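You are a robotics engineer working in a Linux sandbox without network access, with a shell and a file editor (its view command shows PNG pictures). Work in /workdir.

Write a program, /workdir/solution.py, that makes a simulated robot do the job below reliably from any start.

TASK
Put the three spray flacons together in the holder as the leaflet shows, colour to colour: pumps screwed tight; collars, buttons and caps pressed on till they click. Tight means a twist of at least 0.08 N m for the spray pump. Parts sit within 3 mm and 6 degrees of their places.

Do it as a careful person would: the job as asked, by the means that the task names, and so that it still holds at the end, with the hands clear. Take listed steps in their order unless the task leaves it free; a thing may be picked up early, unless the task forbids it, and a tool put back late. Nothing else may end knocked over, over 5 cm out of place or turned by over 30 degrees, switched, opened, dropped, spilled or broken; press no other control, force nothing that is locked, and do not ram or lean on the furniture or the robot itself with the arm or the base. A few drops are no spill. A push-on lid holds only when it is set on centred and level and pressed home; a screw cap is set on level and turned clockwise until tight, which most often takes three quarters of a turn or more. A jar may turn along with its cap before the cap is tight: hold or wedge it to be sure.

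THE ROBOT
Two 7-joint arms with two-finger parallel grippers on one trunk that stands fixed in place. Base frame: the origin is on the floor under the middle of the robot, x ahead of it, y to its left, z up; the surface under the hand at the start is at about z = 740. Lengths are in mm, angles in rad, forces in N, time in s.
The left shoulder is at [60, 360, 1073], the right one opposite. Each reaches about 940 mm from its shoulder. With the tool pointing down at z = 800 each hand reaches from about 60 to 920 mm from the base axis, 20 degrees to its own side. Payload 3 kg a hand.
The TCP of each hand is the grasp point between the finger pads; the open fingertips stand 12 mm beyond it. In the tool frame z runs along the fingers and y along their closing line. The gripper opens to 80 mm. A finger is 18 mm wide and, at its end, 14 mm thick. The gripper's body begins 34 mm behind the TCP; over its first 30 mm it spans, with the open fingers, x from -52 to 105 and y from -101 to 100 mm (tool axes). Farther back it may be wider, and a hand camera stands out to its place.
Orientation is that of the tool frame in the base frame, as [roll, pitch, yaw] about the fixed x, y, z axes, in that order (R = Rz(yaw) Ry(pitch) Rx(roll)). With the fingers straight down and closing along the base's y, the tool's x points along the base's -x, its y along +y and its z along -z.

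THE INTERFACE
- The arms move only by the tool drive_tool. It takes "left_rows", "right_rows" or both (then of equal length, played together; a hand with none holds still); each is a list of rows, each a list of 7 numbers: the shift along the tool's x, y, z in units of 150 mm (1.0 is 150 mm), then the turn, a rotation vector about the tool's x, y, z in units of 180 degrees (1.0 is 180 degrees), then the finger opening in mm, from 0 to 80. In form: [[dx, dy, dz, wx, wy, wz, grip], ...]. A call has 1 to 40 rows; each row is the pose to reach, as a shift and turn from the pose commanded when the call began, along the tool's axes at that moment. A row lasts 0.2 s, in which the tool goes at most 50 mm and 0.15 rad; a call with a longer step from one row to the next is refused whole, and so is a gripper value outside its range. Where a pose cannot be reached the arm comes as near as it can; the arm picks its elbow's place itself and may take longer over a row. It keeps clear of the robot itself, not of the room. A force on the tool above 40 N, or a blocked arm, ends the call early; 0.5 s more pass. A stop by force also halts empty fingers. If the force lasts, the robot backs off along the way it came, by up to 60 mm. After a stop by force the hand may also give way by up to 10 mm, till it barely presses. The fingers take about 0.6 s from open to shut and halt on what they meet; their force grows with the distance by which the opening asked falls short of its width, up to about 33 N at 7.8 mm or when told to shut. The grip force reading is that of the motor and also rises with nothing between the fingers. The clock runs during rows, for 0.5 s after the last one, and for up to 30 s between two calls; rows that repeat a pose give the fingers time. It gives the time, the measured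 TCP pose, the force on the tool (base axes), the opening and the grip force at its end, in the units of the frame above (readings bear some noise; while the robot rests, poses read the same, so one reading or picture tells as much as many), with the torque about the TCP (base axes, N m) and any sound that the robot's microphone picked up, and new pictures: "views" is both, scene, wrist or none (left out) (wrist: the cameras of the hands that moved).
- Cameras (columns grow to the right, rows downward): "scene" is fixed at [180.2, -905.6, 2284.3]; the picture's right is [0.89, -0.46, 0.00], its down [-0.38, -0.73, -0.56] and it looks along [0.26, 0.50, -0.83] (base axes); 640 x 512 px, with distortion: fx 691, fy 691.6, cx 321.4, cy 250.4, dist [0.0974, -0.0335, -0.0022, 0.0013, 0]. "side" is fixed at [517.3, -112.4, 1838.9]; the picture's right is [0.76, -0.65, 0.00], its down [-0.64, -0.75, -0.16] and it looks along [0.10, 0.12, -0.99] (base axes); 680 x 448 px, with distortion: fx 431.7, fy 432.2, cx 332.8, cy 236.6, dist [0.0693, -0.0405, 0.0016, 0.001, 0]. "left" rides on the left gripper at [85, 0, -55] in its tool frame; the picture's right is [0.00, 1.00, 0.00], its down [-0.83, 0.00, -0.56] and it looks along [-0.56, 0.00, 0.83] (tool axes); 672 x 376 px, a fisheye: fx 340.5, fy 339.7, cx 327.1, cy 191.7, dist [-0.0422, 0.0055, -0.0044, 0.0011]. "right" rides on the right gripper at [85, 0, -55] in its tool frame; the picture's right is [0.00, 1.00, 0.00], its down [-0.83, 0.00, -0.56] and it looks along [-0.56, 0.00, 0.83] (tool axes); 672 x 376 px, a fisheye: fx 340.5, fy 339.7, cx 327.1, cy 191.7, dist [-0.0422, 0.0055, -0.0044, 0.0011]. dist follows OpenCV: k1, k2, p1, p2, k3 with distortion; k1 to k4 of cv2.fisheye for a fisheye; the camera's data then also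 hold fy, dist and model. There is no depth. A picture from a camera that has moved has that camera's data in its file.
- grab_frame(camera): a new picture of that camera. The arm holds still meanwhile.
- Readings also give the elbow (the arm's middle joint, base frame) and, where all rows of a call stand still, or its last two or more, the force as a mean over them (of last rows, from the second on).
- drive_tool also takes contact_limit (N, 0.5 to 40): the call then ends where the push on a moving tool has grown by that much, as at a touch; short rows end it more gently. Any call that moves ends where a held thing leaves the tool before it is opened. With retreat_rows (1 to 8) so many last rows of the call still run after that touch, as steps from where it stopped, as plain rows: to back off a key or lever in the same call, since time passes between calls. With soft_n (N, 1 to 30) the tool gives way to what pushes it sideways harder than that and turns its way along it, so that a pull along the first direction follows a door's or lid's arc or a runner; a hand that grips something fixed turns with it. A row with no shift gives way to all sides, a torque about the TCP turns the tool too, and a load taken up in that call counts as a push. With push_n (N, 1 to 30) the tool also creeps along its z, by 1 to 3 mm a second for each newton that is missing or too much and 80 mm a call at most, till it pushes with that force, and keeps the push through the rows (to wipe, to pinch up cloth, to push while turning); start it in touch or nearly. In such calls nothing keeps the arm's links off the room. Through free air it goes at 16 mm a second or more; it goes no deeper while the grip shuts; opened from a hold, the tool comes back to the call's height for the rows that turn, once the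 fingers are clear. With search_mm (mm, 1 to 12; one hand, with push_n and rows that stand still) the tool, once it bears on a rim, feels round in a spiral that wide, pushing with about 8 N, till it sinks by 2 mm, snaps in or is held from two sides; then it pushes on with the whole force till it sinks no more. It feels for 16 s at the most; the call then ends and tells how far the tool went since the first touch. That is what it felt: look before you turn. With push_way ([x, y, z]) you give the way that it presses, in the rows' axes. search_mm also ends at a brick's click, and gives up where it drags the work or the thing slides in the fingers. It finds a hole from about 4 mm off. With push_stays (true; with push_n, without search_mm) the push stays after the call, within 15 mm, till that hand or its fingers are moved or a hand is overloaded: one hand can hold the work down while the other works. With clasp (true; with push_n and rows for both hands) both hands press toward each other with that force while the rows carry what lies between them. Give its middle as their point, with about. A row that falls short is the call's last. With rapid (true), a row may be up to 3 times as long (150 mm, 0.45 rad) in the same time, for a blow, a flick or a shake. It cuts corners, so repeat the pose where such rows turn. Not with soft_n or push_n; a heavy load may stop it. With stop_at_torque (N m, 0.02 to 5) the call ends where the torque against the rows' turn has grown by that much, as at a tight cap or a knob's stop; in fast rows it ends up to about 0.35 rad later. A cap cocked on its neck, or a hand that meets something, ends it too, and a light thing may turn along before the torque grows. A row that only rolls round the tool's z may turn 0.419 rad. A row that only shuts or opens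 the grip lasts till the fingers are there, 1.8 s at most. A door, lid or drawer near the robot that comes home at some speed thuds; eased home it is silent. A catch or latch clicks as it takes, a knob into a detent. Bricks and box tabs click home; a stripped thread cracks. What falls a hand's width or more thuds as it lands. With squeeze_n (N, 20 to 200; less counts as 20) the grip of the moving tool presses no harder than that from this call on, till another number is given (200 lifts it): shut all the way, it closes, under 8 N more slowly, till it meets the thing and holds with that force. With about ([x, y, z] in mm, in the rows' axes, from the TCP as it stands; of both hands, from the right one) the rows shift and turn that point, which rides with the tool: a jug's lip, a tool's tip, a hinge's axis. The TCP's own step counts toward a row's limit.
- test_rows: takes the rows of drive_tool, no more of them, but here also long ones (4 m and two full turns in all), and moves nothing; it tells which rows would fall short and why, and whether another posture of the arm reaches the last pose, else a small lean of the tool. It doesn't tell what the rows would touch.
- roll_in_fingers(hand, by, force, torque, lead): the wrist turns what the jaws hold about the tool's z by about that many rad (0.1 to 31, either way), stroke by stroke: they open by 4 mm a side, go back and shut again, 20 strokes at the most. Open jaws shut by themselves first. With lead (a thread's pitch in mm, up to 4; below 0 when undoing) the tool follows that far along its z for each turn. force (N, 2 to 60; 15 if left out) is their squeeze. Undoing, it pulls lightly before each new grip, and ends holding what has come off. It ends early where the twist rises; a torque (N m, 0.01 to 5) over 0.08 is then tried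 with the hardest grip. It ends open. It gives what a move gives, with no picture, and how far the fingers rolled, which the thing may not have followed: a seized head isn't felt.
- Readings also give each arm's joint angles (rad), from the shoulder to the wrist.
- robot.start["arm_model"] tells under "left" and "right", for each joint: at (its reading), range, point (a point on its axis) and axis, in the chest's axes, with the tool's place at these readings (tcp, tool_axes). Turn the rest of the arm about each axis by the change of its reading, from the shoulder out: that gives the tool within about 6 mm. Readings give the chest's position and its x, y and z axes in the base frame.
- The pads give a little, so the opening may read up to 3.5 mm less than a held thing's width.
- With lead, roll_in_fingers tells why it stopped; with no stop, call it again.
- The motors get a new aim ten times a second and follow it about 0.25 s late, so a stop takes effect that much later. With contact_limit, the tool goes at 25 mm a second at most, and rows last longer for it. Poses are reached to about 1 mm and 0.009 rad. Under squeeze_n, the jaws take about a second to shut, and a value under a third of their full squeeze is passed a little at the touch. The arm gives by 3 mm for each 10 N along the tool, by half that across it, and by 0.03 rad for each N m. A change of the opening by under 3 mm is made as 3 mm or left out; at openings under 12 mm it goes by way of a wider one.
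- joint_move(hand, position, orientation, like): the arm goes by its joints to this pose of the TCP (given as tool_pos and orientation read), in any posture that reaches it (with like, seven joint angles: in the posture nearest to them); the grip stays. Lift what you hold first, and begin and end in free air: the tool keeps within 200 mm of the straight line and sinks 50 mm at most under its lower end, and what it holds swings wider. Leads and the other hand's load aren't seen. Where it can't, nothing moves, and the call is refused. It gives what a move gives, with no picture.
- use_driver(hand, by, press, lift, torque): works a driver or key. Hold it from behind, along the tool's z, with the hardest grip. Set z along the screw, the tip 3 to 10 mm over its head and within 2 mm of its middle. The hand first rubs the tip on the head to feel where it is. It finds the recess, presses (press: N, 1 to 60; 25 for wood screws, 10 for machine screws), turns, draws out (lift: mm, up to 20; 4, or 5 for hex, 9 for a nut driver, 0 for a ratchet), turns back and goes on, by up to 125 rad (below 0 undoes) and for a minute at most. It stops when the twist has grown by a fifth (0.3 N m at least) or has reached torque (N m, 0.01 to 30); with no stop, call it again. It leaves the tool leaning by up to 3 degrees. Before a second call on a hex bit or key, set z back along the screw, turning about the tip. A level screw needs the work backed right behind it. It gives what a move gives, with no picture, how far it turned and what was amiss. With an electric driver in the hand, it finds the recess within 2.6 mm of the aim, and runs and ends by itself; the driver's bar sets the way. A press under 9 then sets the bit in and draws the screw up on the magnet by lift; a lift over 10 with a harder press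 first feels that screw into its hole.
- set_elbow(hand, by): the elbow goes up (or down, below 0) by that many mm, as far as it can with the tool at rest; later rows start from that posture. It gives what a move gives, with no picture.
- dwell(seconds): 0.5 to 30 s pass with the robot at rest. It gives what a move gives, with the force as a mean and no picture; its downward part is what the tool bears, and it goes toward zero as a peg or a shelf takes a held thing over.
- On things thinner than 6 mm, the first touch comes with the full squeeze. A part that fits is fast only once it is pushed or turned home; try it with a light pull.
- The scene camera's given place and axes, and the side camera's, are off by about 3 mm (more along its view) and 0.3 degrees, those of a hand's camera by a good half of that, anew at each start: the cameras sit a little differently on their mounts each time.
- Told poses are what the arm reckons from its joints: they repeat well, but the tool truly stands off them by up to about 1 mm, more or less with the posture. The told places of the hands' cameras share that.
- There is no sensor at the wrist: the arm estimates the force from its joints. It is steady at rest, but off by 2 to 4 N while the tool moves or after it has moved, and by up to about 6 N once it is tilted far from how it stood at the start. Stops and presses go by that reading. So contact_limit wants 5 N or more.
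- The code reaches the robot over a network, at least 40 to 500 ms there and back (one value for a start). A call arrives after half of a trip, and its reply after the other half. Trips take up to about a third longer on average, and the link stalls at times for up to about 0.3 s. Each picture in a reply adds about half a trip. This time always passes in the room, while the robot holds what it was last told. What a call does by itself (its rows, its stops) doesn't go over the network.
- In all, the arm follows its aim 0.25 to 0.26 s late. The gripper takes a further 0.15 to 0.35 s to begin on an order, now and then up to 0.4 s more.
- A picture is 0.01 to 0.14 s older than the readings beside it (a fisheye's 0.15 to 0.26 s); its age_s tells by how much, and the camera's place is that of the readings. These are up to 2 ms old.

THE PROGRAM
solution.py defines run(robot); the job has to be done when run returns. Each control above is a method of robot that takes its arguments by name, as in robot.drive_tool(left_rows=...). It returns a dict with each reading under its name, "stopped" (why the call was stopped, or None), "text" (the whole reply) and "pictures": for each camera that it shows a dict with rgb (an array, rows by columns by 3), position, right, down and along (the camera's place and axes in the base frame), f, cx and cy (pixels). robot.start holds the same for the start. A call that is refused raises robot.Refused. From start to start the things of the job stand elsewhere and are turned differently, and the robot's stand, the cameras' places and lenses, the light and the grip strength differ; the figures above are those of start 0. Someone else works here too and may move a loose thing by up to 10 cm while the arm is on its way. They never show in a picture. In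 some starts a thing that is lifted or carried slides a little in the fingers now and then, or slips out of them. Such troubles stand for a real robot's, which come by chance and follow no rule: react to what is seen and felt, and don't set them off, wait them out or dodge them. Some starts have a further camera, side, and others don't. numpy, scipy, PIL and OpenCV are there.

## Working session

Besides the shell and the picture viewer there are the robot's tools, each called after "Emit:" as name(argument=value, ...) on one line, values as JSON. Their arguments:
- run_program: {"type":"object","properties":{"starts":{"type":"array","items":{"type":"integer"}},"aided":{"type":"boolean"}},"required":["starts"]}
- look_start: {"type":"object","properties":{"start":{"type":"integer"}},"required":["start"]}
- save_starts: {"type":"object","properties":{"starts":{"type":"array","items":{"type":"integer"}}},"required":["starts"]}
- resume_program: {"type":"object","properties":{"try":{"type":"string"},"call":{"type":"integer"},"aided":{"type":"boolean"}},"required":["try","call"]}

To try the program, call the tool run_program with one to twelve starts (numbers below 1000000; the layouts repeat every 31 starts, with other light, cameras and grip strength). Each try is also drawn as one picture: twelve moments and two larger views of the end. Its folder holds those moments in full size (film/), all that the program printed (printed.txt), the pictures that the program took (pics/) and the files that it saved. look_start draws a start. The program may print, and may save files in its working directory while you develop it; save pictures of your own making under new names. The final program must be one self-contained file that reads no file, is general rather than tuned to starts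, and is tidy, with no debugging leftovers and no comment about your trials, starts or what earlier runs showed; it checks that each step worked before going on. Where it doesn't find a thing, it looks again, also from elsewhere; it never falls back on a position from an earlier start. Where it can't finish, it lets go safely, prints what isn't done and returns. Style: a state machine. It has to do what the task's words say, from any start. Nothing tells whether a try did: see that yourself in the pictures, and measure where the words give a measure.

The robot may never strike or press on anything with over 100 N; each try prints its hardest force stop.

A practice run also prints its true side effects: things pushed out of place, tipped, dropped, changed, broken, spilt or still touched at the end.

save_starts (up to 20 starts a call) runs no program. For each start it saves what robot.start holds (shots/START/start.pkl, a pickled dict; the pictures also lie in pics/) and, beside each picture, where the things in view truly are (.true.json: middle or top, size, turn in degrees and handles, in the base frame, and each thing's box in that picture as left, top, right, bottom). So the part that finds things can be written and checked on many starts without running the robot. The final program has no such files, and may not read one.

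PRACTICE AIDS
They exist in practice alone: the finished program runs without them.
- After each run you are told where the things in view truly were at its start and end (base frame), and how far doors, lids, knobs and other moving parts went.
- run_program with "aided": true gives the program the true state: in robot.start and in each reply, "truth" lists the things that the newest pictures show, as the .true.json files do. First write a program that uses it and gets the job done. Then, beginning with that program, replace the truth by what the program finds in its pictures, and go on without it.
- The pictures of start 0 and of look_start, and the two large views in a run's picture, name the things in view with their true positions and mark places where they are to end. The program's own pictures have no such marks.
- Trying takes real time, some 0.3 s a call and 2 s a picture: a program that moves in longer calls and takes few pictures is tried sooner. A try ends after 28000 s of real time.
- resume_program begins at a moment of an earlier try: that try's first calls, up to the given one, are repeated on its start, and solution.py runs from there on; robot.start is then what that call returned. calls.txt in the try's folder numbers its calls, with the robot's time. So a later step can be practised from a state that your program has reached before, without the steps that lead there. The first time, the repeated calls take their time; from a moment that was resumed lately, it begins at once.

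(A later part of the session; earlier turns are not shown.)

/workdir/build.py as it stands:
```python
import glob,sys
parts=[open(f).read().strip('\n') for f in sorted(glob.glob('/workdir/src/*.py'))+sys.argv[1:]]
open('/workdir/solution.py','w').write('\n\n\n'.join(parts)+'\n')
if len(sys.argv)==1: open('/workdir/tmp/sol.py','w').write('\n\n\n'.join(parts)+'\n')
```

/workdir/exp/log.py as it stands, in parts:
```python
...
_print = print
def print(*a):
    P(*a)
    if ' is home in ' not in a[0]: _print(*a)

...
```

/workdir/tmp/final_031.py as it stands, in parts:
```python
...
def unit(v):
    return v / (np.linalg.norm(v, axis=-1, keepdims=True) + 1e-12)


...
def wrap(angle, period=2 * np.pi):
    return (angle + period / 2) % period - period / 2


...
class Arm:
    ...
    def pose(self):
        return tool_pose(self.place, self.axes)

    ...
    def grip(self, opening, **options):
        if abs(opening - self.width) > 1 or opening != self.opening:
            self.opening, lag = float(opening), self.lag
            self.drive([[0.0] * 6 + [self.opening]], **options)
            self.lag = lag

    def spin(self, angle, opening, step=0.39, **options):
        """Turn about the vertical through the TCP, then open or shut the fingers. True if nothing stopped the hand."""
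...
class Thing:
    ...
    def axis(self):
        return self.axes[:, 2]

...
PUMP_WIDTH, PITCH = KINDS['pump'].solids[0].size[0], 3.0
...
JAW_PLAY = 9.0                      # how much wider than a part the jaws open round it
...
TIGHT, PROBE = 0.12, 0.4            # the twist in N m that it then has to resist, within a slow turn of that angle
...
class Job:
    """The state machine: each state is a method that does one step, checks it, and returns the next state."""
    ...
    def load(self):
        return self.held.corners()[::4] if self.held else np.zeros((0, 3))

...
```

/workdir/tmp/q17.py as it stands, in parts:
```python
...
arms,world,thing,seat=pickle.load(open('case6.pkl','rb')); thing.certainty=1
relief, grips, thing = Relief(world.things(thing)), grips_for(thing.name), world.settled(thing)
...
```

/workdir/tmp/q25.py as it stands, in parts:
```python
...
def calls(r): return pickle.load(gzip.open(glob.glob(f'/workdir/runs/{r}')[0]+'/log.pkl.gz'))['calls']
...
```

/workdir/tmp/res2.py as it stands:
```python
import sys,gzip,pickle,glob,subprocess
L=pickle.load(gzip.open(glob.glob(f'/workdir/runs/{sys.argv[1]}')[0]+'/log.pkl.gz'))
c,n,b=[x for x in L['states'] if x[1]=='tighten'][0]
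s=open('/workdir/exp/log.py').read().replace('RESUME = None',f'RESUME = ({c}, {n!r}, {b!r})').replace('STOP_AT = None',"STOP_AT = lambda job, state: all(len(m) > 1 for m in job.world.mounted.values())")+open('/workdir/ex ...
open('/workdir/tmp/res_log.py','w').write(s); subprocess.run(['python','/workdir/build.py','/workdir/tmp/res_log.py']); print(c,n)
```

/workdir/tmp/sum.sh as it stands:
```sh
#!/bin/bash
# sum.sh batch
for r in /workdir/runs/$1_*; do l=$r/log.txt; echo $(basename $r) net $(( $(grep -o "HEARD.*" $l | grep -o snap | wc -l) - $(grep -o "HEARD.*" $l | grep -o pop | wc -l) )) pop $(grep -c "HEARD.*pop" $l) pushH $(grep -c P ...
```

```bash
cd /workdir && python - <<'E'
import cv2,numpy as np
ims=[cv2.imread(f'runs/031_start51/pics/{n}.png') for n in ('344_right','346_right','376_right','378_right','397_right','403_left')]
cv2.imwrite('tmp/v.png',np.vstack([np.hstack(ims[i:i+2]) for i in (0,2,4)]))
E
cat runs/031_start51/pics/376_right.json | head -c 600; ls runs/031_start51; for s in 51 53 55; do sh tmp/sum.sh 032 | grep start$s; done; grep -n -B14 -A3 "TROUBLE" runs/032_start53/log.txt | cut -c1-200
```

```text
{"position": [772.2, -271.6, 864.0], "right": [-0.7063, 0.7079, -0.0004], "down": [0.4873, 0.4865, 0.7251], "along": [0.5136, 0.5119, -0.6887], "f": 340.5, "cx": 327.1, "cy": 191.7, "fy": 339.7, "dist": [-0.0422, 0.0055, -0.0044, 0.0011], "model": "fisheye", "age_s": 0.168}calls.txt
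film
film.png
pics
printed.txt
solution.py
032_start51 net 9 pop 0 pushH 0 tight 3 mount 15 search 4 bench 3 nudge 0 slips 0 [507 1146] cpu 98
032_start53 net 9 pop 0 pushH 0 tight 3 mount 15 search 0 bench 3 nudge 0 slips 0 [559 1183] cpu 104
032_start55 net 9 pop 0 pushH 0 tight 3 mount 15 search 0 bench 1 nudge 0 slips 0 [489 1032] cpu 87
238-[281 632] MOUNT red gold collar j3 0.6
239-[283 637]     r 7 contac=7.0 -> [863.4  33.2 846.1] F [-1.  -1.8  2.6] Mz 0.01 w 23.2  
240-[284 639]     r 10 contac=7.0 -> [863.4  32.9 832.6] F [-0.6 -1.5  3.4] Mz 0.0 w 23.2  
241-[285 640]     r 3 push_n=7.0 -> [863.5  32.8 829.8] F [-0.7 -1.3  4.6] Mz -0.04 w 23.2  
242-[286 642]     r 3 push_n=7.0 -> [863.8  32.9 829.7] F [-1.  -1.8  7.2] Mz -0.02 w 23.2  
243-[287 644]     r 10 push_n=28 soft_n=3 -> [865.4  33.3 824.8] F [-2.7 -2.6 26.2] Mz -0.02 w 23.2  HEARD snap
244-[289 648] The gold collar is home in the red pocket.
245-[289 648]   plan right (876.3 -170.4 764.2 | -14 30) -> (801.9 75.9 827.2 | 41 30) w24 cost 3.6  0.8s
246-[289 648] APPROACH green gold collar j3 0.7
247-[295 661]   seen gold collar [ 877.4 -169.2  752.8] ax[0. 0. 1.] sc0.89 ce0.26 moved [ 1.   1.2 -0.2]  ERR[-0.6 -0.2 -1.2] tilt0
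248-[295 661]   plan right (877.4 -169.2 764.0 | -12 30) -> (801.9 75.9 827.2 | 41 30) w24 cost 3.6  0.8s
249-[295 661] PICK green gold collar j3 -0.2
250-[298 667]     r 8 contac=7.0 -> [ 877.5 -168.9  763.8] F [ 0.6 -0.9  2.9] Mz -0.11 w 32.5  
251-[299 668]     r 1 squeez=200.0 -> [ 877.4 -168.8  763.9] F [ 0.6 -0.9  3. ] Mz -0.1 w 0.0  
252:[299 668] TROUBLE pick 299: the gold collar is not between the fingers.
253-[299 668] RECOVER green gold collar j3 -0.2
254-[300 670] SURVEY green gold collar j3 -0.1
255-[320 699]   update 6s missing [] holder [804.1  78.2 739.4] 146 0.61
```

View /workdir/tmp/v.png

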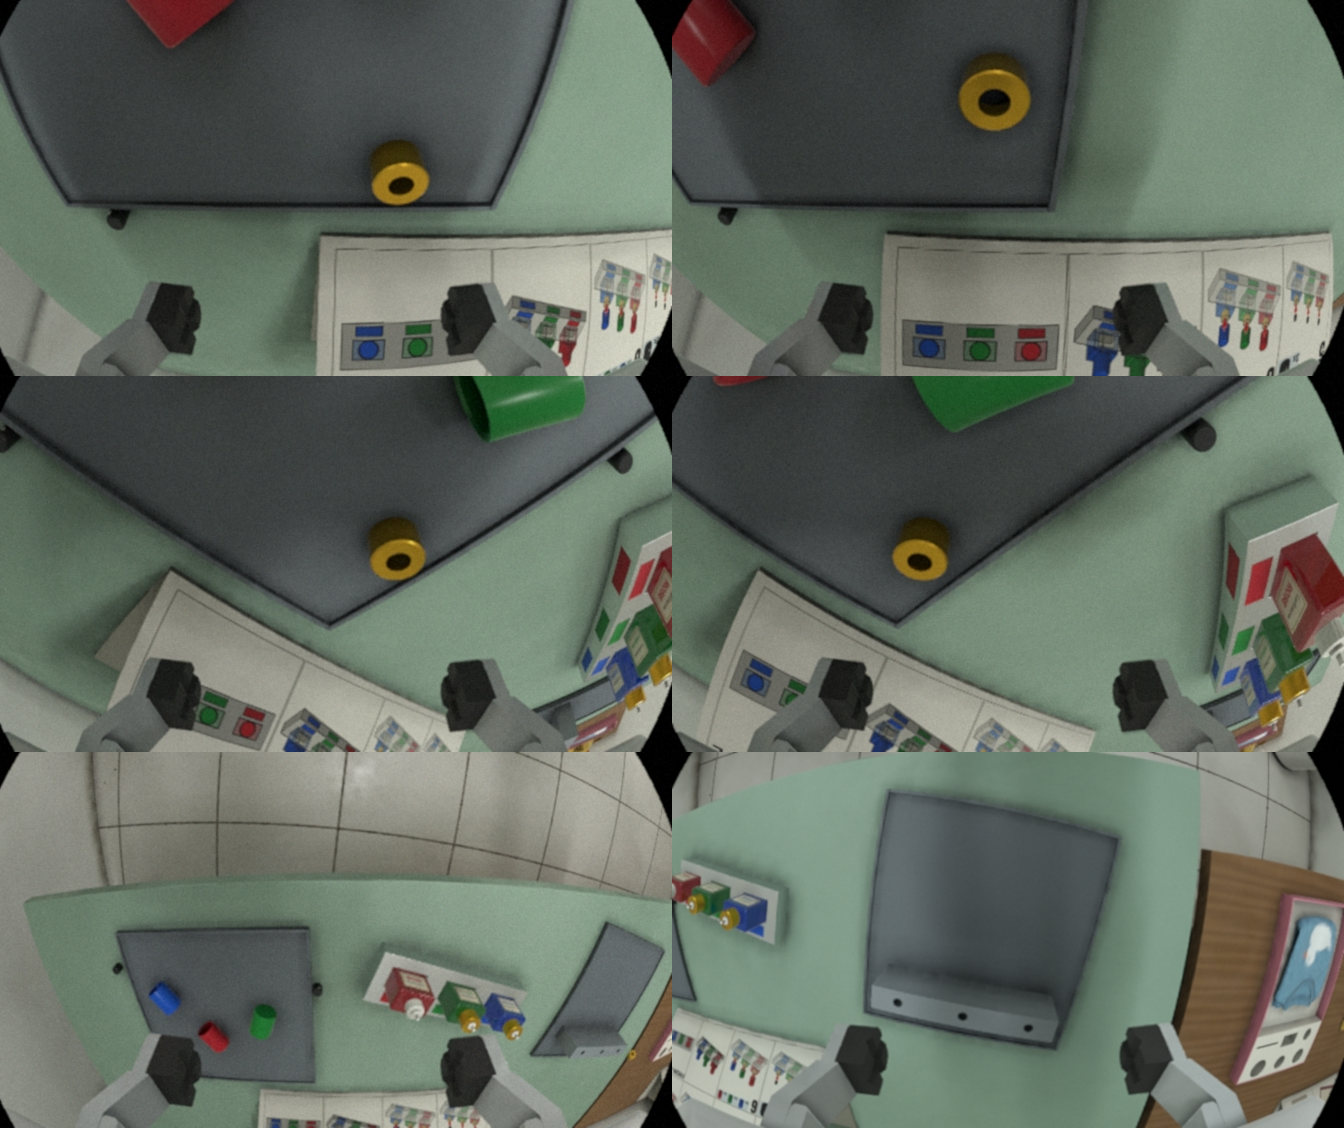

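```bash
cd /workdir && for f in runs/0*/log.txt; do grep -H -m9 -B3 -A40 "left the tool" $f | awk -v f=$f 'BEGIN{n=0} /left the tool/ && !/TROUBLE/ {sub(/^[^\[]*/,""); print f, substr($0,1,110)}' ; done | cut -c6-170 | head -50
```

```text
020_start14/log.txt [286 715]     r 14  -> [ 691.3 -142.9  890.1] F [0.9 0.2 0.1] Mz -0.08 w 0.0 STOP  the held thing left the too
020_start21/log.txt [507 937]     l 13  -> [ 739.9 -103.6  892.2] F [0.7 1.  1.3] Mz -0.01 w 0.0 STOP  the held thing left the too
020_start3/log.txt [211 506]     l 6  -> [861.5 378.7 886.6] F [ 0.1 -0.5 -2.7] Mz -0.22 w 12.0 STOP  the held thing left the too
022_start5/log.txt [82 160]     l 14  -> [625.7 507.1 900. ] F [-1.1  0.4 -0.1] Mz 0.06 w 0.0 STOP  the held thing left the tool;
023_start10/log.txt [81 145]     l 17  -> [708.5 395.1 900.7] F [ 0.9  0.2 -0.9] Mz -0.02 w 0.0 STOP  the held thing left the tool
023_start15/log.txt [58 109]     l 16  -> [722.  372.2 901.1] F [0.5 1.3 0.7] Mz 0.09 w 0.0 STOP  the held thing left the tool; th
023_start16/log.txt [411 853]     r 16  -> [660.8 -34.9 909.1] F [ 0.8  0.2 -1.6] Mz -0.04 w 0.0 STOP  the held thing left the too
023_start17/log.txt [384 818]     r 13  -> [ 838.3 -429.7  908.4] F [-0.5  0.5  0.6] Mz 0.08 w 0.0 STOP  the held thing left the t
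023_start18/log.txt [83 152]     l 6  -> [738.9 248.2 829. ] F [ 2.9  1.  -0.4] Mz -0.06 w 14.2 STOP  the held thing left the tool
023_start18/log.txt [84 154]     l 7  -> [738.9 247.9 944.6] F [ 0.8  1.5 -1. ] Mz -0.07 w 0.0 STOP  the held thing left the tool;
023_start5/log.txt [268 610]     l 17  -> [626.2 -30.3 889.2] F [ 2.2 -1.3 -0.3] Mz -0.01 w 0.0 STOP  the held thing left the too
024_start10/log.txt [464 976]     r 21  -> [569.6 -59.9 876.7] F [-1.1  0.   1. ] Mz 0.17 w 0.0 STOP  the held thing left the tool
024_start18/log.txt [372 786]     r 18  -> [ 693.8 -247.1  909.2] F [-1.7 -0.5 -0.5] Mz 0.0 w 0.0 STOP  the held thing left the to
024_start24/log.txt [272 573]     r 20  -> [ 694.9 -166.   888.2] F [1.4 0.5 0. ] Mz 0.17 w 0.0 STOP  the held thing left the tool
027_start45/log.txt [30 70]     r 13  -> [681.3 107.7 897. ] F [-3.7  0.  -0.7] Mz -0.14 w 0.0 STOP  the held thing left the tool;
027_start45/log.txt [284 658]     l 12  -> [725.8  98.2 915.6] F [ 1.6 -0.4  0.7] Mz -0.06 w 4.4 STOP  the held thing left the too
027_start45/log.txt [368 857]     r 13  -> [ 635.1 -187.1  888.7] F [-0.3 -2.8  0.2] Mz 0.02 w 0.0 STOP  the held thing left the t
```

```bash
cd /workdir && for s in 53 55; do python - $s <<'E'
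import sys
L=[l.split() for l in open(f'/workdir/runs/031_start{sys.argv[1]}/calls.txt')]
M=[l.split() for l in open(f'/workdir/runs/032_start{sys.argv[1]}/calls.txt')]
def seq(L):
    out=[];p=0
    for l in L:
        t=float(l[1]); out.append(('G' if 'grab' in l[3] else 'J' if 'joint' in l[3] else 'd', t-p, int(l[0]))); p=t
    return out
import difflib
a,b=seq(L),seq(M)
sm=difflib.SequenceMatcher(None,[(x[0],round(x[1]/1.5)) if x[0]=='d' else x[0] for x in a],[(x[0],round(x[1]/1.5)) if x[0]=='d' else x[0] for x in b],autojunk=False)
print(sys.argv[1],[(x[2],round(x[1],1)) for x in a if x[0]=='d' and x[1]>7.5])
print(' '.join(f'{x[2]}{x[0]}{x[1]:.1f}' for x in a if 225<x[2]<345))
E
done; grep -n "\] \(MOUNT\|APPROACH\|TIGHTEN\)" runs/032_start55/log.txt | awk '{printf "%s %s %s %s; ", $1,$3,$4,$6}' | sed 's/[0-9]*:\[//g'
```

```text
53 [(511, 7.9)]
226d2.5 227d1.9 228d1.8 229d1.8 230d2.9 231G0.0 232d2.3 233G0.0 234d2.7 235d3.8 236d2.0 237d1.1 238d1.6 239d1.8 240d1.5 241d2.8 242G0.0 243d1.9 244G0.0 245d3.6 246d4.0 247d2.8 248d1.9 249d3.2 250d4.4 251d3.1 252d4.2 253d3.0 254d4.3 255d3.1 256d4.0 257d2.4 258d1.2 259d1.8 260d1.5 261d3.6 262G0.1 263d1.8 264G0.1 265d2.5 266G0.0 267d1.9 268G0.0 269d3.6 270d4.0 271d2.6 272d1.9 273d3.0 274d4.3 275d0.9 276d2.7 277d1.8 278d1.6 279d3.4 280G0.0 281d1.8 282G0.1 283d3.8 284J3.1 285d4.6 286G0.1 287d2.6 288G0.0 289d2.7 290d1.8 291d2.2 292d1.3 293d1.8 294d5.0 295d5.1 296G0.1 297d1.8 298G0.1 299d2.4 300d1.9 301d2.6 302d1.1 303d2.7 304d1.8 305d1.8 306d1.9 307d4.5 308d4.1 309G0.1 310d1.8 311G0.1 312d2.2 313d1.7 314d2.2 315d1.2 316d1.7 317d1.0 318d3.0 319G0.1 320d1.8 321G0.0 322d2.3 323d2.0 324d2.5 325d1.2 326d2.5 327d1.9 328d1.7 329d2.4 330d3.4 331G0.1 332d1.8 333G0.0 334d2.6 335d1.8 336d2.2 337d1.1 338d1.8 339d1.0 340d3.8 341G0.0 342d1.9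 343G0.0 344d2.3
55 []
226d3.2 227d3.7 228d3.2 229d3.7 230d3.0 231d3.8 232d3.2 233d3.5 234d1.0 235d3.0 236d1.9 237d1.6 238d3.5 239G0.1 240d2.0 241G0.1 242d4.0 243J2.9 244d1.5 245d3.9 246d3.6 247G0.2 248d2.0 249G0.1 250d3.3 251d1.9 252d2.2 253d1.3 254d1.8 255d1.2 256d3.9 257G0.1 258d1.9 259G0.1 260d2.4 261d2.0 262d2.6 263d1.2 264d2.7 265d1.9 266d1.8 267d3.4 268J2.9 269d3.7 270d3.2 271G0.1 272d1.9 273G0.2 274d3.2 275d1.9 276d2.2 277d1.2 278d1.8 279d4.8 280G0.2 281d1.9 282G0.1 283d2.4 284d2.0 285d2.6 286d1.3 287d2.3 288d1.3 289d1.8 290d3.1 291d2.9 292G0.1 293d1.9 294G0.2 295d2.7 296d1.9 297d2.2 298d1.2 299d1.8 300d3.5 301d3.5 302G0.1 303d2.0 304G0.1 305d2.4 306d2.1 307d2.6 308d1.2 309d2.7 310d2.0 311d1.9 312d3.5 313J3.5 314d1.6 315d3.7 316d3.7 317G0.1 318d1.9 319G0.1 320d2.9 321d1.9 322d2.5 323d1.2 324d1.9 325d1.0 326d4.9 327d1.1 328G0.1 329d1.9 330G0.1 331d2.6 332d1.9 333d2.0 334d1.2 335d1.7 336d1.8 337d3.6 338J3.6 339d1.4 340d3.5 341d3.2 342G0.1 343d1.9 344G0.2
19 APPROACH blue flacon; 34 MOUNT blue flacon; 45 APPROACH green flacon; 61 MOUNT green flacon; 72 APPROACH red flacon; 85 MOUNT red flacon; 96 APPROACH blue pump; 110 MOUNT blue pump; 116 TIGHTEN blue pump; 143 APPROACH green pump; 157 MOUNT green pump; 163 TIGHTEN green pump; 190 APPROACH red pump; 205 MOUNT red pump; 211 TIGHTEN red pump; 240 APPROACH blue collar; 258 MOUNT blue collar; 265 APPROACH green collar; 281 MOUNT green collar; 288 APPROACH red collar; 303 MOUNT red collar; 310 APPROACH blue button; 329 MOUNT blue button; 336 APPROACH green button; 354 MOUNT green button; 360 APPROACH red button; 375 MOUNT red button; 388 APPROACH blue cap; 406 MOUNT blue cap; 416 APPROACH green cap; 432 MOUNT green cap; 445 APPROACH red cap; 462 APPROACH red cap; 478 MOUNT red cap; 
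```

```bash
cd /workdir && python - <<'E'
L=[l.split() for l in open('/workdir/runs/031_start55/calls.txt')]
M=[l.split() for l in open('/workdir/runs/032_start55/calls.txt')]
def seq(L):
    out=[];p=0
    for l in L:
        t=float(l[1]); out.append(('G' if 'grab' in l[3] else 'J' if 'joint' in l[3] else 'd', t-p, int(l[0]))); p=t
    return out
a,b=seq(L),seq(M)
f=lambda a,i,j:' '.join(f'{x[2]}G' if x[0]=='G' else f'{x[1]:.1f}' for x in a if i<x[2]<j)
print(f(a,100,240)); print(f(b,100,240)); print(); print(f(a,340,490)); print(f(b,340,490))
E
grep -B12 -A4 "40 N\|force on the tool\|STOP .*force" runs/027_start37/log.txt | cut -c1-190 | head -40
```

```text
101G 3.0 1.9 2.6 1.5 1.8 1.8 5.1 109G 2.0 111G 2.4 3.8 2.1 1.2 1.5 1.8 1.8 3.2 120G 2.0 122G 2.8 4.2 2.8 1.4 3.3 3.6 3.2 3.9 3.0 3.8 3.3 3.8 3.0 4.0 0.9 3.0 1.9 1.8 3.5 142G 2.0 144G 5.4 146G 1.9 148G 4.2 1.9 2.6 1.5 1.8 1.8 5.2 156G 1.9 158G 2.4 3.9 2.0 1.4 1.4 1.9 1.4 3.2 167G 1.9 169G 2.7 4.0 2.8 1.3 3.2 3.8 3.0 3.5 3.2 3.6 3.2 3.7 3.2 3.8 1.0 2.8 1.9 1.4 3.5 189G 2.0 191G 5.4 193G 1.9 195G 4.4 1.9 2.6 1.5 1.8 1.9 3.3 3.0 204G 1.9 206G 2.8 3.9 2.1 1.2 1.4 1.9 2.4 2.8 3.5 3.0 217G 2.0 219G 2.2 4.1 2.8 1.5 3.2 3.8 3.2 3.7 3.2 3.7 3.0 3.8 3.2 3.5 1.0 3.0 1.9 1.6 3.5 239G
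2.8 1.9 2.6 1.4 1.9 1.8 5.2 108G 1.9 110G 2.6 3.8 2.1 1.2 1.6 1.9 1.5 3.3 119G 2.0 121G 2.8 4.1 2.8 1.5 3.2 3.8 3.3 3.6 3.2 3.8 3.3 3.8 3.0 4.0 1.0 3.0 1.9 1.6 3.5 141G 2.0 143G 5.5 145G 1.9 147G 4.3 1.9 2.6 1.5 1.8 1.8 5.4 155G 2.0 157G 2.5 3.8 2.0 1.3 1.4 1.9 1.4 3.3 166G 1.9 168G 2.8 4.1 2.8 1.3 3.2 3.8 3.2 3.6 3.3 3.6 3.2 3.6 3.2 3.6 1.0 2.8 1.9 1.4 3.5 188G 1.9 190G 4.9 192G 1.9 194G 4.2 1.8 2.6 1.7 1.8 1.8 3.4 3.0 203G 1.9 205G 2.5 3.9 2.0 1.2 1.5 1.8 2.5 2.8 3.3 3.7 216G 1.9 218G 2.1 4.2 2.9 1.2 3.2 3.8 3.1 3.4 3.2 3.8 3.3 3.6 3.2 3.9 0.9 3.0 1.9 1.6 3.5 238G 1.9

3.2 342G 1.9 344G 3.0 1.9 2.2 1.2 1.9 4.3 351G 1.9 353G 2.6 1.8 2.0 1.3 2.6 1.6 1.9 3.0 3.3 363G 1.9 365G 3.4 1.9 2.2 1.3 1.8 1.1 3.3 373G 1.9 375G 2.5 1.9 2.0 1.2 1.5 1.8 2.3 3.2 1.7 3.6 3.2 387G 6.2 3.2 1.6 3.3 3.1 393G 1.9 395G 4.9 1.9 2.8 1.2 1.9 1.1 3.5 3.2 404G 1.9 406G 2.3 2.3 2.8 1.2 2.7 1.6 1.9 1.9 4.6 416G 3.6 3.8 4.7 420G 1.9 422G 2.4 1.9 2.8 1.2 1.9 1.0 4.7 430G 2.0 432G 2.5 2.2 2.8 1.3 2.6 2.0 1.9 2.0 3.4 1.7 5.0 4.8 445G 5.8 4.9 3.7 3.4 450G 1.9 452G 5.6 1.8 2.9 1.2 1.8 1.1 5.2 2.1 1.2 1.9 3.6 3.3 4.7 466G 1.9 468G 3.3 1.9 2.8 1.2 1.9 3.8 3.6 476G 1.9 478G 2.5 2.2 2.9 1.2 2.6 1.5 1.9 1.8 1.8 3.7
3.2 342G 2.0 344G 3.7 1.9 2.2 1.0 1.8 4.3 1.0 352G 1.9 354G 2.6 1.9 2.0 1.2 1.7 1.8 2.8 3.3 363G 1.9 365G 2.9 1.9 2.2 1.2 1.9 1.0 3.3 373G 1.9 375G 2.5 1.8 2.1 1.2 2.6 1.5 1.8 2.3 3.2 1.6 3.5 3.2 388G 5.8 3.2 1.6 5.3 393G 2.0 395G 4.5 1.9 2.8 1.3 1.8 1.0 3.5 3.3 404G 1.9 406G 2.3 2.3 2.8 1.2 2.7 2.0 1.9 2.0 4.5 416G 3.6 3.9 4.7 420G 1.9 422G 2.5 1.9 2.9 1.2 1.8 1.1 4.7 430G 1.9 432G 2.5 2.3 2.8 1.2 2.6 2.1 1.9 2.0 3.4 1.7 4.9 4.8 445G 5.7 4.9 3.7 3.4 450G 1.9 452G 7.1 1.8 2.9 1.2 1.8 1.1 5.5 2.0 1.3 1.8 3.7 3.2 4.8 466G 1.9 468G 2.7 1.8 2.9 1.4 1.8 4.2 3.6 476G 1.9 478G 2.5 2.4 2.1 1.2 1.2 1.3 1.6 1.9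 1.8 1.8 3.6
[171 383]   HEIGHT 4.67
[172 386]     r 1  -> [679.6  -3.8 886.4] F [-2.4 -0.5  0.2] Mz 0.01 w 28.8  
[174 394]     r 11 contac=7.0 -> [710.4 -14.4 822.8] F [-3.1  0.6  0.1] Mz -0.09 w 28.8  
[175 396]     r 1 squeez=28.0 -> [710.4 -14.6 823.1] F [-4.3 -1.7  1.7] Mz -0.09 w 19.0  
[176 399]     r 11  -> [710.4 -14.3 823.2] F [-0.8 -1.1 -0.4] Mz -0.16 w 29.1  
[177 403]     r 11  -> [710.2 -14.5 823. ] F [-1.6 -0.5  0.3] Mz -0.08 w 19.0  
[178 407]     r 11  -> [710.6 -13.5 823.6] F [-1.9 -0.1  0.7] Mz -0.11 w 29.1  
[179 411]     r 11  -> [710.4 -14.  823.1] F [-2.7  0.5  0.4] Mz -0.05 w 19.0  
[180 415]     r 11  -> [710.6 -14.1 823.4] F [ 0.2 -1.  -0.2] Mz -0.05 w 28.8  
[181 419]     r 11  -> [710.  -13.8 823.6] F [-1.4 -0.9 -1.3] Mz -0.17 w 18.8  
[182 422]     r 11  -> [710.  -14.3 823.5] F [-1.7 -1.1 -1.1] Mz -0.21 w 28.7  
[183 426]     r 11  -> [710.4 -14.3 822.8] F [-1.4 -1.3  0. ] Mz -0.12 w 18.6  
[184 427]     r 11  -> [710.3 -14.6 822.7] F [-2.6  0.1  0.4] Mz -0.14 w 18.8 STOP  the force on the tool passed its limit at 40 N (the readings are from 
[185 429]     r 1  -> [710.3 -14.6 822.7] F [-2.9 -0.3  0.6] Mz -0.18 w 28.7  
[185 429] TROUBLE tighten 185: the pump could not be turned.
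[185 429] RECOVER green white pump j3 0.5
[186 431] SURVEY green white pump j3 0.6
--
[348 800] APPROACH blue gold collar j3 0.7
[355 816]   seen gold collar [ 734.5 -418.2  754.3] ax[0. 0. 1.] sc0.83 ce0.50 moved [0.3 0.7 0. ]  ERR[ 0.5 -0.2  0.3] tilt0
[355 816]   plan right (734.5 -418.2 762.3 | 66 0) -> (652.8 33.5 823.3 | 36 0) w24 cost 0.7  1.3s
[355 816] PICK blue gold collar j3 0.1
[358 824]     r 8 contac=7.0 -> [ 734.3 -418.2  762.4] F [-2.1 -1.4  0.2] Mz -0.09 w 32.9  
[359 825]     r 1 squeez=200.0 -> [ 734.3 -418.2  762.5] F [-2.2 -1.4  0.2] Mz -0.09 w 23.2  
[360 827] AIM blue gold collar j3 0.1
[364 834]   holder [714.1  -9.9 740.2] 141.2 sc0.62 moved [-0.2 -0.2  0.4]  ERR[0.1 0.1 0.2] tilt0
[364 834]   in hand gold collar [ 0.9 -0.  10.3] ax[ 0.  0. -1.] sc0.96 ce0.50 shift [ 1.  -0.   2.1] turn [-0.  -0.2 -0. ]
[364 834]   placing (653.0 33.8 828.0 | 35 -0) goal [652.3  33.3 817.7] base-pocket [-0.2  0.1]
[364 834] MOUNT blue gold collar j3 0.2
[366 840]     r 7 contac=7.0 -> [653.1  33.8 844.9] F [-0.4  0.3 -0.4] Mz -0.02 w 23.2  
[367 842]     r 10 contac=7.0 -> [653.6  34.1 840. ] F [-1.8  0.6  0.1] Mz -0.12 w 23.2 STOP  the force on the tool changed by as much as was asked; the commanded  
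[368 843]     r 3 push_n=7.0 -> [653.8  34.5 835.9] F [-3.5  0.8  6.4] Mz -0.07 w 23.2  
[369 844]     r 3 push_n=7.0 -> [654.1  34.6 835.8] F [-3.9  0.6  8.3] Mz -0.05 w 23.2  
[370 851]     r 10 push_n=28 search=3 -> [653.6  34.5 828. ] F [-2.7 -0.5  0.9] Mz -0.1 w 23.2 STOP  it sank and bears again, or is held from two sides; the commanded pos 
[371 854]     r 10 push_n=28 soft_n=3 -> [654.   35.  825.9] F [-5.8 -2.2 28.1] Mz -0.11 w 23.2  HEARD snap
--
[491 1131] APPROACH red red cap j3 1.0
[498 1149]   seen red cap [ 811.7 -333.4  761.5] ax[-0.99 -0.13  0.01] sc0.79 ce0.70 moved [-0.2  1.6 -0. ]  ERR[1.7 0.6 0.5] tilt90
[498 1149]   plan right (796.6 -335.3 767.6 | 7 30) -> (770.7 -67.3 842.9 | -83 -60) w30 cost 5.4  0.7s
[498 1149] PICK red red cap j3 0.1
```

```bash
cd /workdir && cat > solution.py <<'E'
import numpy as np
def run(robot):
    s = robot.start
    def show(r, h):
        print(r['time'], r[h + '_tool_pos'], np.round(np.degrees(r[h + '_orientation']), 1), r[h + '_wrist_force'], r[h + '_moment'], r[h + '_grip_width'], np.round(r[h + '_joint angles'], 2), r.get('heard'), r['stopped'])
    h = min(('left', 'right'), key=lambda h: s[h + '_tool_pos'][2])
    show(s, h)
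    g = robot.grab_frame(camera=h)
    print([(t['name'], t['centre'], t['yaw'], t['tilt']) for t in g['truth'] if np.linalg.norm(np.array(t['centre'][:2]) - s[h + '_tool_pos'][:2]) < 10])
    rows = [[0, 0, 0, 0, 0, min(k / 9, 1), 0] for k in range(1, 11)]
    show(robot.drive_tool(**{h + '_rows': rows + [rows[-1][:6] + [28.6]]}), h)
    for rep in range(6):
        now = robot.dwell(seconds=0.5)
E
sed -i '/for rep in range/,$d' solution.py
```

```text
(no output)
```

Emit:
resume_program(try="031_start53", call=257, aided=true)

```text
start 53: the program ran to its end; ended at 582 s after 2 calls; force stops 1, the hardest at 40 N; side effects: sp pump is still touched; picture: runs/033_start53/film.png
truly, at the start (base frame, mm): flacon holder middle [806.0, 79.0, 753.0], turned 146.0 degrees; red flacon middle [595.0, 244.0, 777.0], turned 155.0 degrees; green flacon middle [750.0, 411.0, 783.0], turned -100.0 degrees; blue flacon middle [689.0, 351.0, 783.0], turned -137.0 degrees; spray pump middle [834.0, 403.0, 790.0], turned -88.0 degrees; gold collar middle [732.0, -369.0, 748.0], turned 35.0 degrees; black push button middle [715.0, -122.0, 753.0], turned 80.0 degrees; red flacon cap middle [775.0, -228.0, 761.0], turned 29.0 degrees; spray pump middle [836.0, 333.0, 790.0], turned -88.0 degrees; gold collar middle [878.0, -169.0, 754.0], turned -158.0 degrees; black push button middle [663.0, -112.0, 753.0], turned 59.0 degrees; green flacon cap middle [690.0, -284.0, 761.0], turned 175.0 degrees; spray pump middle [839.0, 264.0, 790.0], turned -88.0 degrees; gold collar middle [883.0, -246.0, 754.0], turned -145.0 degrees; black push button middle [651.0, -268.0, 753.0], turned -133.0 degrees; blue flacon cap middle [601.0, -191.0, 755.0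], turned -85.0 degrees
truly, at the end (base frame, mm): flacon holder middle [806.0, 79.0, 753.0], turned 146.0 degrees; red flacon middle [865.0, 33.0, 783.0], turned -35.0 degrees; green flacon middle [803.0, 74.0, 783.0], turned -35.0 degrees; blue flacon middle [741.0, 116.0, 784.0], turned 146.0 degrees; spray pump middle [865.0, 33.0, 795.0], turned -19.0 degrees; gold collar middle [732.0, -369.0, 748.0], turned 35.0 degrees; black push button middle [715.0, -122.0, 753.0], turned 80.0 degrees; red flacon cap middle [775.0, -228.0, 761.0], turned 29.0 degrees; spray pump middle [803.0, 74.0, 795.0], turned -109.0 degrees; gold collar middle [878.0, -169.0, 754.0], turned -158.0 degrees; black push button middle [663.0, -112.0, 753.0], turned 59.0 degrees; green flacon cap middle [690.0, -284.0, 761.0], turned 175.0 degrees; spray pump middle [741.0, 116.0, 796.0], turned -123.0 degrees; gold collar middle [883.0, -246.0, 754.0], turned -145.0 degrees; black push button middle [651.0, -268.0, 753.0], turned -133.0 degrees; blue flacon cap middle [601.0, -191.0, 755.0], turned -85.0 degrees
579.5 [740.3, 115.4, 822.3] [179.8  -0.3  42.8] [2.0, 1.6, 0.0] [-0.01, 0.26, 0.07] 18.6 [ 0.37  0.84 -0.03  1.45  0.03  0.84 -2.06] None stopped in row 10 (left hand): the force on the tool passed its limit at 40 N (the readings are from after the stop); the commanded pose is now the measured one
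[('blue flacon', [741.0, 117.0, 784.0], 146.0, 0), ('spray pump', [741.0, 117.0, 795.0], -124.0, 0)]
582.4 [740.1, 114.9, 823.6] [-179.7    0.   -79.2] [0.5, -0.6, 2.4] [0.09, 0.24, -0.04] 18.6 [-0.44  1.42  1.31  1.36 -1.37  1.35 -3.64] None None
```

```bash
cd /workdir && python build.py && cmp solution.py tmp/final_031.py && echo "plain build restored" && cat > exp/t2.py <<'E'

def screw(self, turns, angle):
    arm = self.arm
    def tr():
        r = self.robot.grab_frame(camera=arm.name)
        y = {t['name'].split()[-1]: t['yaw'] for t in r['truth'] if np.linalg.norm(t['centre'][:2] - self.thing.centre[:2]) < 8}
        return (y['pump'] - y['flacon']) % 360
    total, out, rel = 0.0, '', [tr()]
    for stroke in range(5):
        if stroke: arm.spin(angle, 0)
        done = 0.0
        for k in range(8 if stroke < 4 else 3):
            y = arm.pose[3]
            free = arm.spin(-0.39, 0, step=0.08, stop_at_torque=TIGHT)
            done += -wrap(arm.pose[3] - y); out += '.' if free else 'S'
        if stroke == 4: arm.spin(-PROBE, 0, step=0.08)
        arm.grip(PUMP_WIDTH + JAW_PLAY); out += ' '; rel.append(tr())
        if stroke < 4: arm.spin(done - angle, PUMP_WIDTH + JAW_PLAY)
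    _print('SCREW', self.pocket, arm.name, 'tilt %.0f' % np.degrees(arm.pose[4]), out, rel)
    return True
Job.screw = screw
E
python tmp/res2.py 027_start37
```

```text
plain build restored
114 tighten
```

Emit:
resume_program(try="027_start37", call=114, aided=true)

```text
start 37: the program ran to its end; ended at 979 s after 401 calls; force stops 0; side effects: none; picture: runs/034_start37/film.png
truly, at the start (base frame, mm): flacon holder middle [712.0, -12.0, 753.0], turned 142.0 degrees; red flacon middle [740.0, 317.0, 783.0], turned 96.0 degrees; green flacon middle [621.0, 340.0, 783.0], turned 126.0 degrees; blue flacon middle [657.0, 185.0, 783.0], turned -44.0 degrees; spray pump middle [802.0, 329.0, 790.0], turned -89.0 degrees; gold collar middle [544.0, -268.0, 748.0], turned 142.0 degrees; black push button middle [836.0, -172.0, 746.0], turned 172.0 degrees; red flacon cap middle [810.0, -331.0, 761.0], turned -167.0 degrees; spray pump middle [803.0, 259.0, 790.0], turned -89.0 degrees; gold collar middle [641.0, -437.0, 754.0], turned -69.0 degrees; black push button middle [855.0, -218.0, 747.0], turned -72.0 degrees; green flacon cap middle [589.0, -332.0, 761.0], turned -71.0 degrees; spray pump middle [804.0, 189.0, 790.0], turned -89.0 degrees; gold collar middle [734.0, -418.0, 754.0], turned 25.0 degrees; black push button middle [800.0, -472.0, 747.0], turned 82.0 degrees; blue flacon cap middle [731.0, -266.0, 761.0], turned 120.0 degrees
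truly, at the end (base frame, mm): flacon holder middle [712.0, -12.0, 753.0], turned 142.0 degrees; red flacon middle [768.0, -62.0, 783.0], turned 140.0 degrees; green flacon middle [709.0, -16.0, 783.0], turned 140.0 degrees; blue flacon middle [650.0, 30.0, 783.0], turned -40.0 degrees; spray pump middle [768.0, -62.0, 796.0], turned 30.0 degrees; gold collar middle [544.0, -268.0, 748.0], turned 142.0 degrees; black push button middle [836.0, -172.0, 746.0], turned 172.0 degrees; red flacon cap middle [810.0, -331.0, 761.0], turned -167.0 degrees; spray pump middle [709.0, -16.0, 796.0], turned 158.0 degrees; gold collar middle [641.0, -437.0, 754.0], turned -69.0 degrees; black push button middle [855.0, -218.0, 747.0], turned -72.0 degrees; green flacon cap middle [589.0, -332.0, 761.0], turned -71.0 degrees; spray pump middle [650.0, 30.0, 795.0], turned 108.0 degrees; gold collar middle [734.0, -418.0, 754.0], turned 25.0 degrees; black push button middle [800.0, -472.0, 747.0], turned 82.0 degrees; blue flacon cap middle [731.0, -266.0, 761.0], turned 120.0 degrees
SCREW red right tilt -0 S..S.... .....S.S .S.S.S.S SS..SS.S .SS  [197.0, 37.0, 239.0, 107.0, 316.0, 249.0]
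SCREW green right tilt 0 .SSSSSSS SSSSSSSS SSSSSSSS S.SSSSSS .SS  [343.0, 254.0, 199.0, 163.0, 83.0, 29.0]
SCREW green right tilt 0 .S.SSSSS .SSSSSSS S.SSSSSS S.SSSSSS .SS  [29.0, 304.0, 243.0, 160.0, 77.0, 17.0]
SCREW blue right tilt 0 S.SSSSSS SSSSSSSS SSSSSSSS SS.SSSS. SSS  [148.0, 54.0, 6.0, 324.0, 245.0, 159.0]
SCREW blue right tilt 1 ...SSSSS SSSSSSSS S.SSS.SS .SSSSSSS SSS  [159.0, 44.0, 335.0, 233.0, 160.0, 148.0]
```

```bash
cd /workdir && python build.py && cmp solution.py tmp/final_031.py && cd tmp && cat > slips.py <<'E'
import gzip,pickle,glob,sys,numpy as np
sys.path.insert(0,'/workdir/tmp'); import sol
np.set_printoptions(precision=0,suppress=True,linewidth=200)
for f in sorted(glob.glob('/workdir/runs/02[0-7]*/log.pkl.gz')):
    try: L=pickle.load(gzip.open(f))
    except Exception as e: continue
    C=L['calls']
    for i,(c,st,h,row,opts,rd,stop) in enumerate(C):
        if stop and 'left the tool' in stop and st!='recover':
            try:
                pre=pickle.loads([b for k,n,b in L['states'] if k<c][-1])
                post=pickle.loads([b for k,n,b in L['states'] if k>c and n in('choose','finish')][0])
            except Exception as e: print(f[14:26],'?',e); continue
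            held=pre['held'] or pre['thing']; p=np.array(rd['tool_pos']); q=np.array(C[i-1][5]['tool_pos'])
            way=sol.unit((p-q)[:2])
            new=[t for t in post['world'].loose if str(t)==str(held) and all(np.linalg.norm(t.centre-o.centre)>8 for o in pre['world'].loose if o is not pre['thing'])]
            tilt=np.degrees(np.arccos(abs(sol.Rotation.from_euler('xyz',rd['orientation']).as_matrix()[2,2])))
            d=[(t.centre[:2]-p[:2],t) for t in new]
            print(f[14:26],st,held.name,'z%.0f tilt%.0f carried %.0f'%(p[2],tilt,np.linalg.norm((p-q)[:2])),stop[:18],[('along %.0f across %.0f up %.1f'%(v@way,np.cross(np.r_[way,0],np.r_[v,0])[2],t.axis[2])) for v,t in d] or 'NOT FOUND')
E
python slips.py
```

```text
020_start14/ aim collar z890 tilt12 carried 50 stopped in row 4 ( ['along 47 across -11 up 1.0']
020_start21/ aim collar z892 tilt24 carried 52 stopped in row 6 ( ['along -94 across 14 up 1.0']
020_start3/l pick pump z887 tilt12 carried 0 stopped in row 6 ( ['along -2 across 1 up 1.0']
022_start5/l aim flacon z900 tilt6 carried 19 stopped in row 5 ( ['along -23 across 57 up 0.0']
023_start10/ aim flacon z901 tilt0 carried 29 stopped in row 5 ( ['along -43 across 32 up 1.0']
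023_start15/ aim flacon z901 tilt6 carried 64 stopped in row 8 ( NOT FOUND
023_start16/ aim button z909 tilt0 carried 188 stopped in row 12  ['along 63 across -96 up -0.0']
023_start17/ aim button z908 tilt18 carried 59 stopped in row 7 ( ['along -48 across -11 up -0.0']
023_start18/ pick flacon z829 tilt6 carried 0 stopped in row 6 ( ['along 17 across 16 up 1.0']
023_start5/l aim collar z889 tilt1 carried 183 stopped in row 10  NOT FOUND
024_start10/ set_down cap z877 tilt6 carried 223 stopped in row 10  ['along -147 across 1 up 0.0']
024_start18/ aim button z909 tilt0 carried 178 stopped in row 10  ['along -46 across 1 up 1.0']
024_start24/ aim collar z888 tilt18 carried 73 stopped in row 8 ( ['along -41 across 0 up 1.0']
027_start45/ aim flacon z897 tilt24 carried 54 stopped in row 6 ( ['along 9 across 58 up 0.0']
027_start45/ aim pump z916 tilt0 carried 10 stopped in row 1 ( ['along 72 across -98 up -0.1']
027_start45/ aim collar z889 tilt18 carried 62 stopped in row 9 ( ['along 251 across 270 up 1.0']
```

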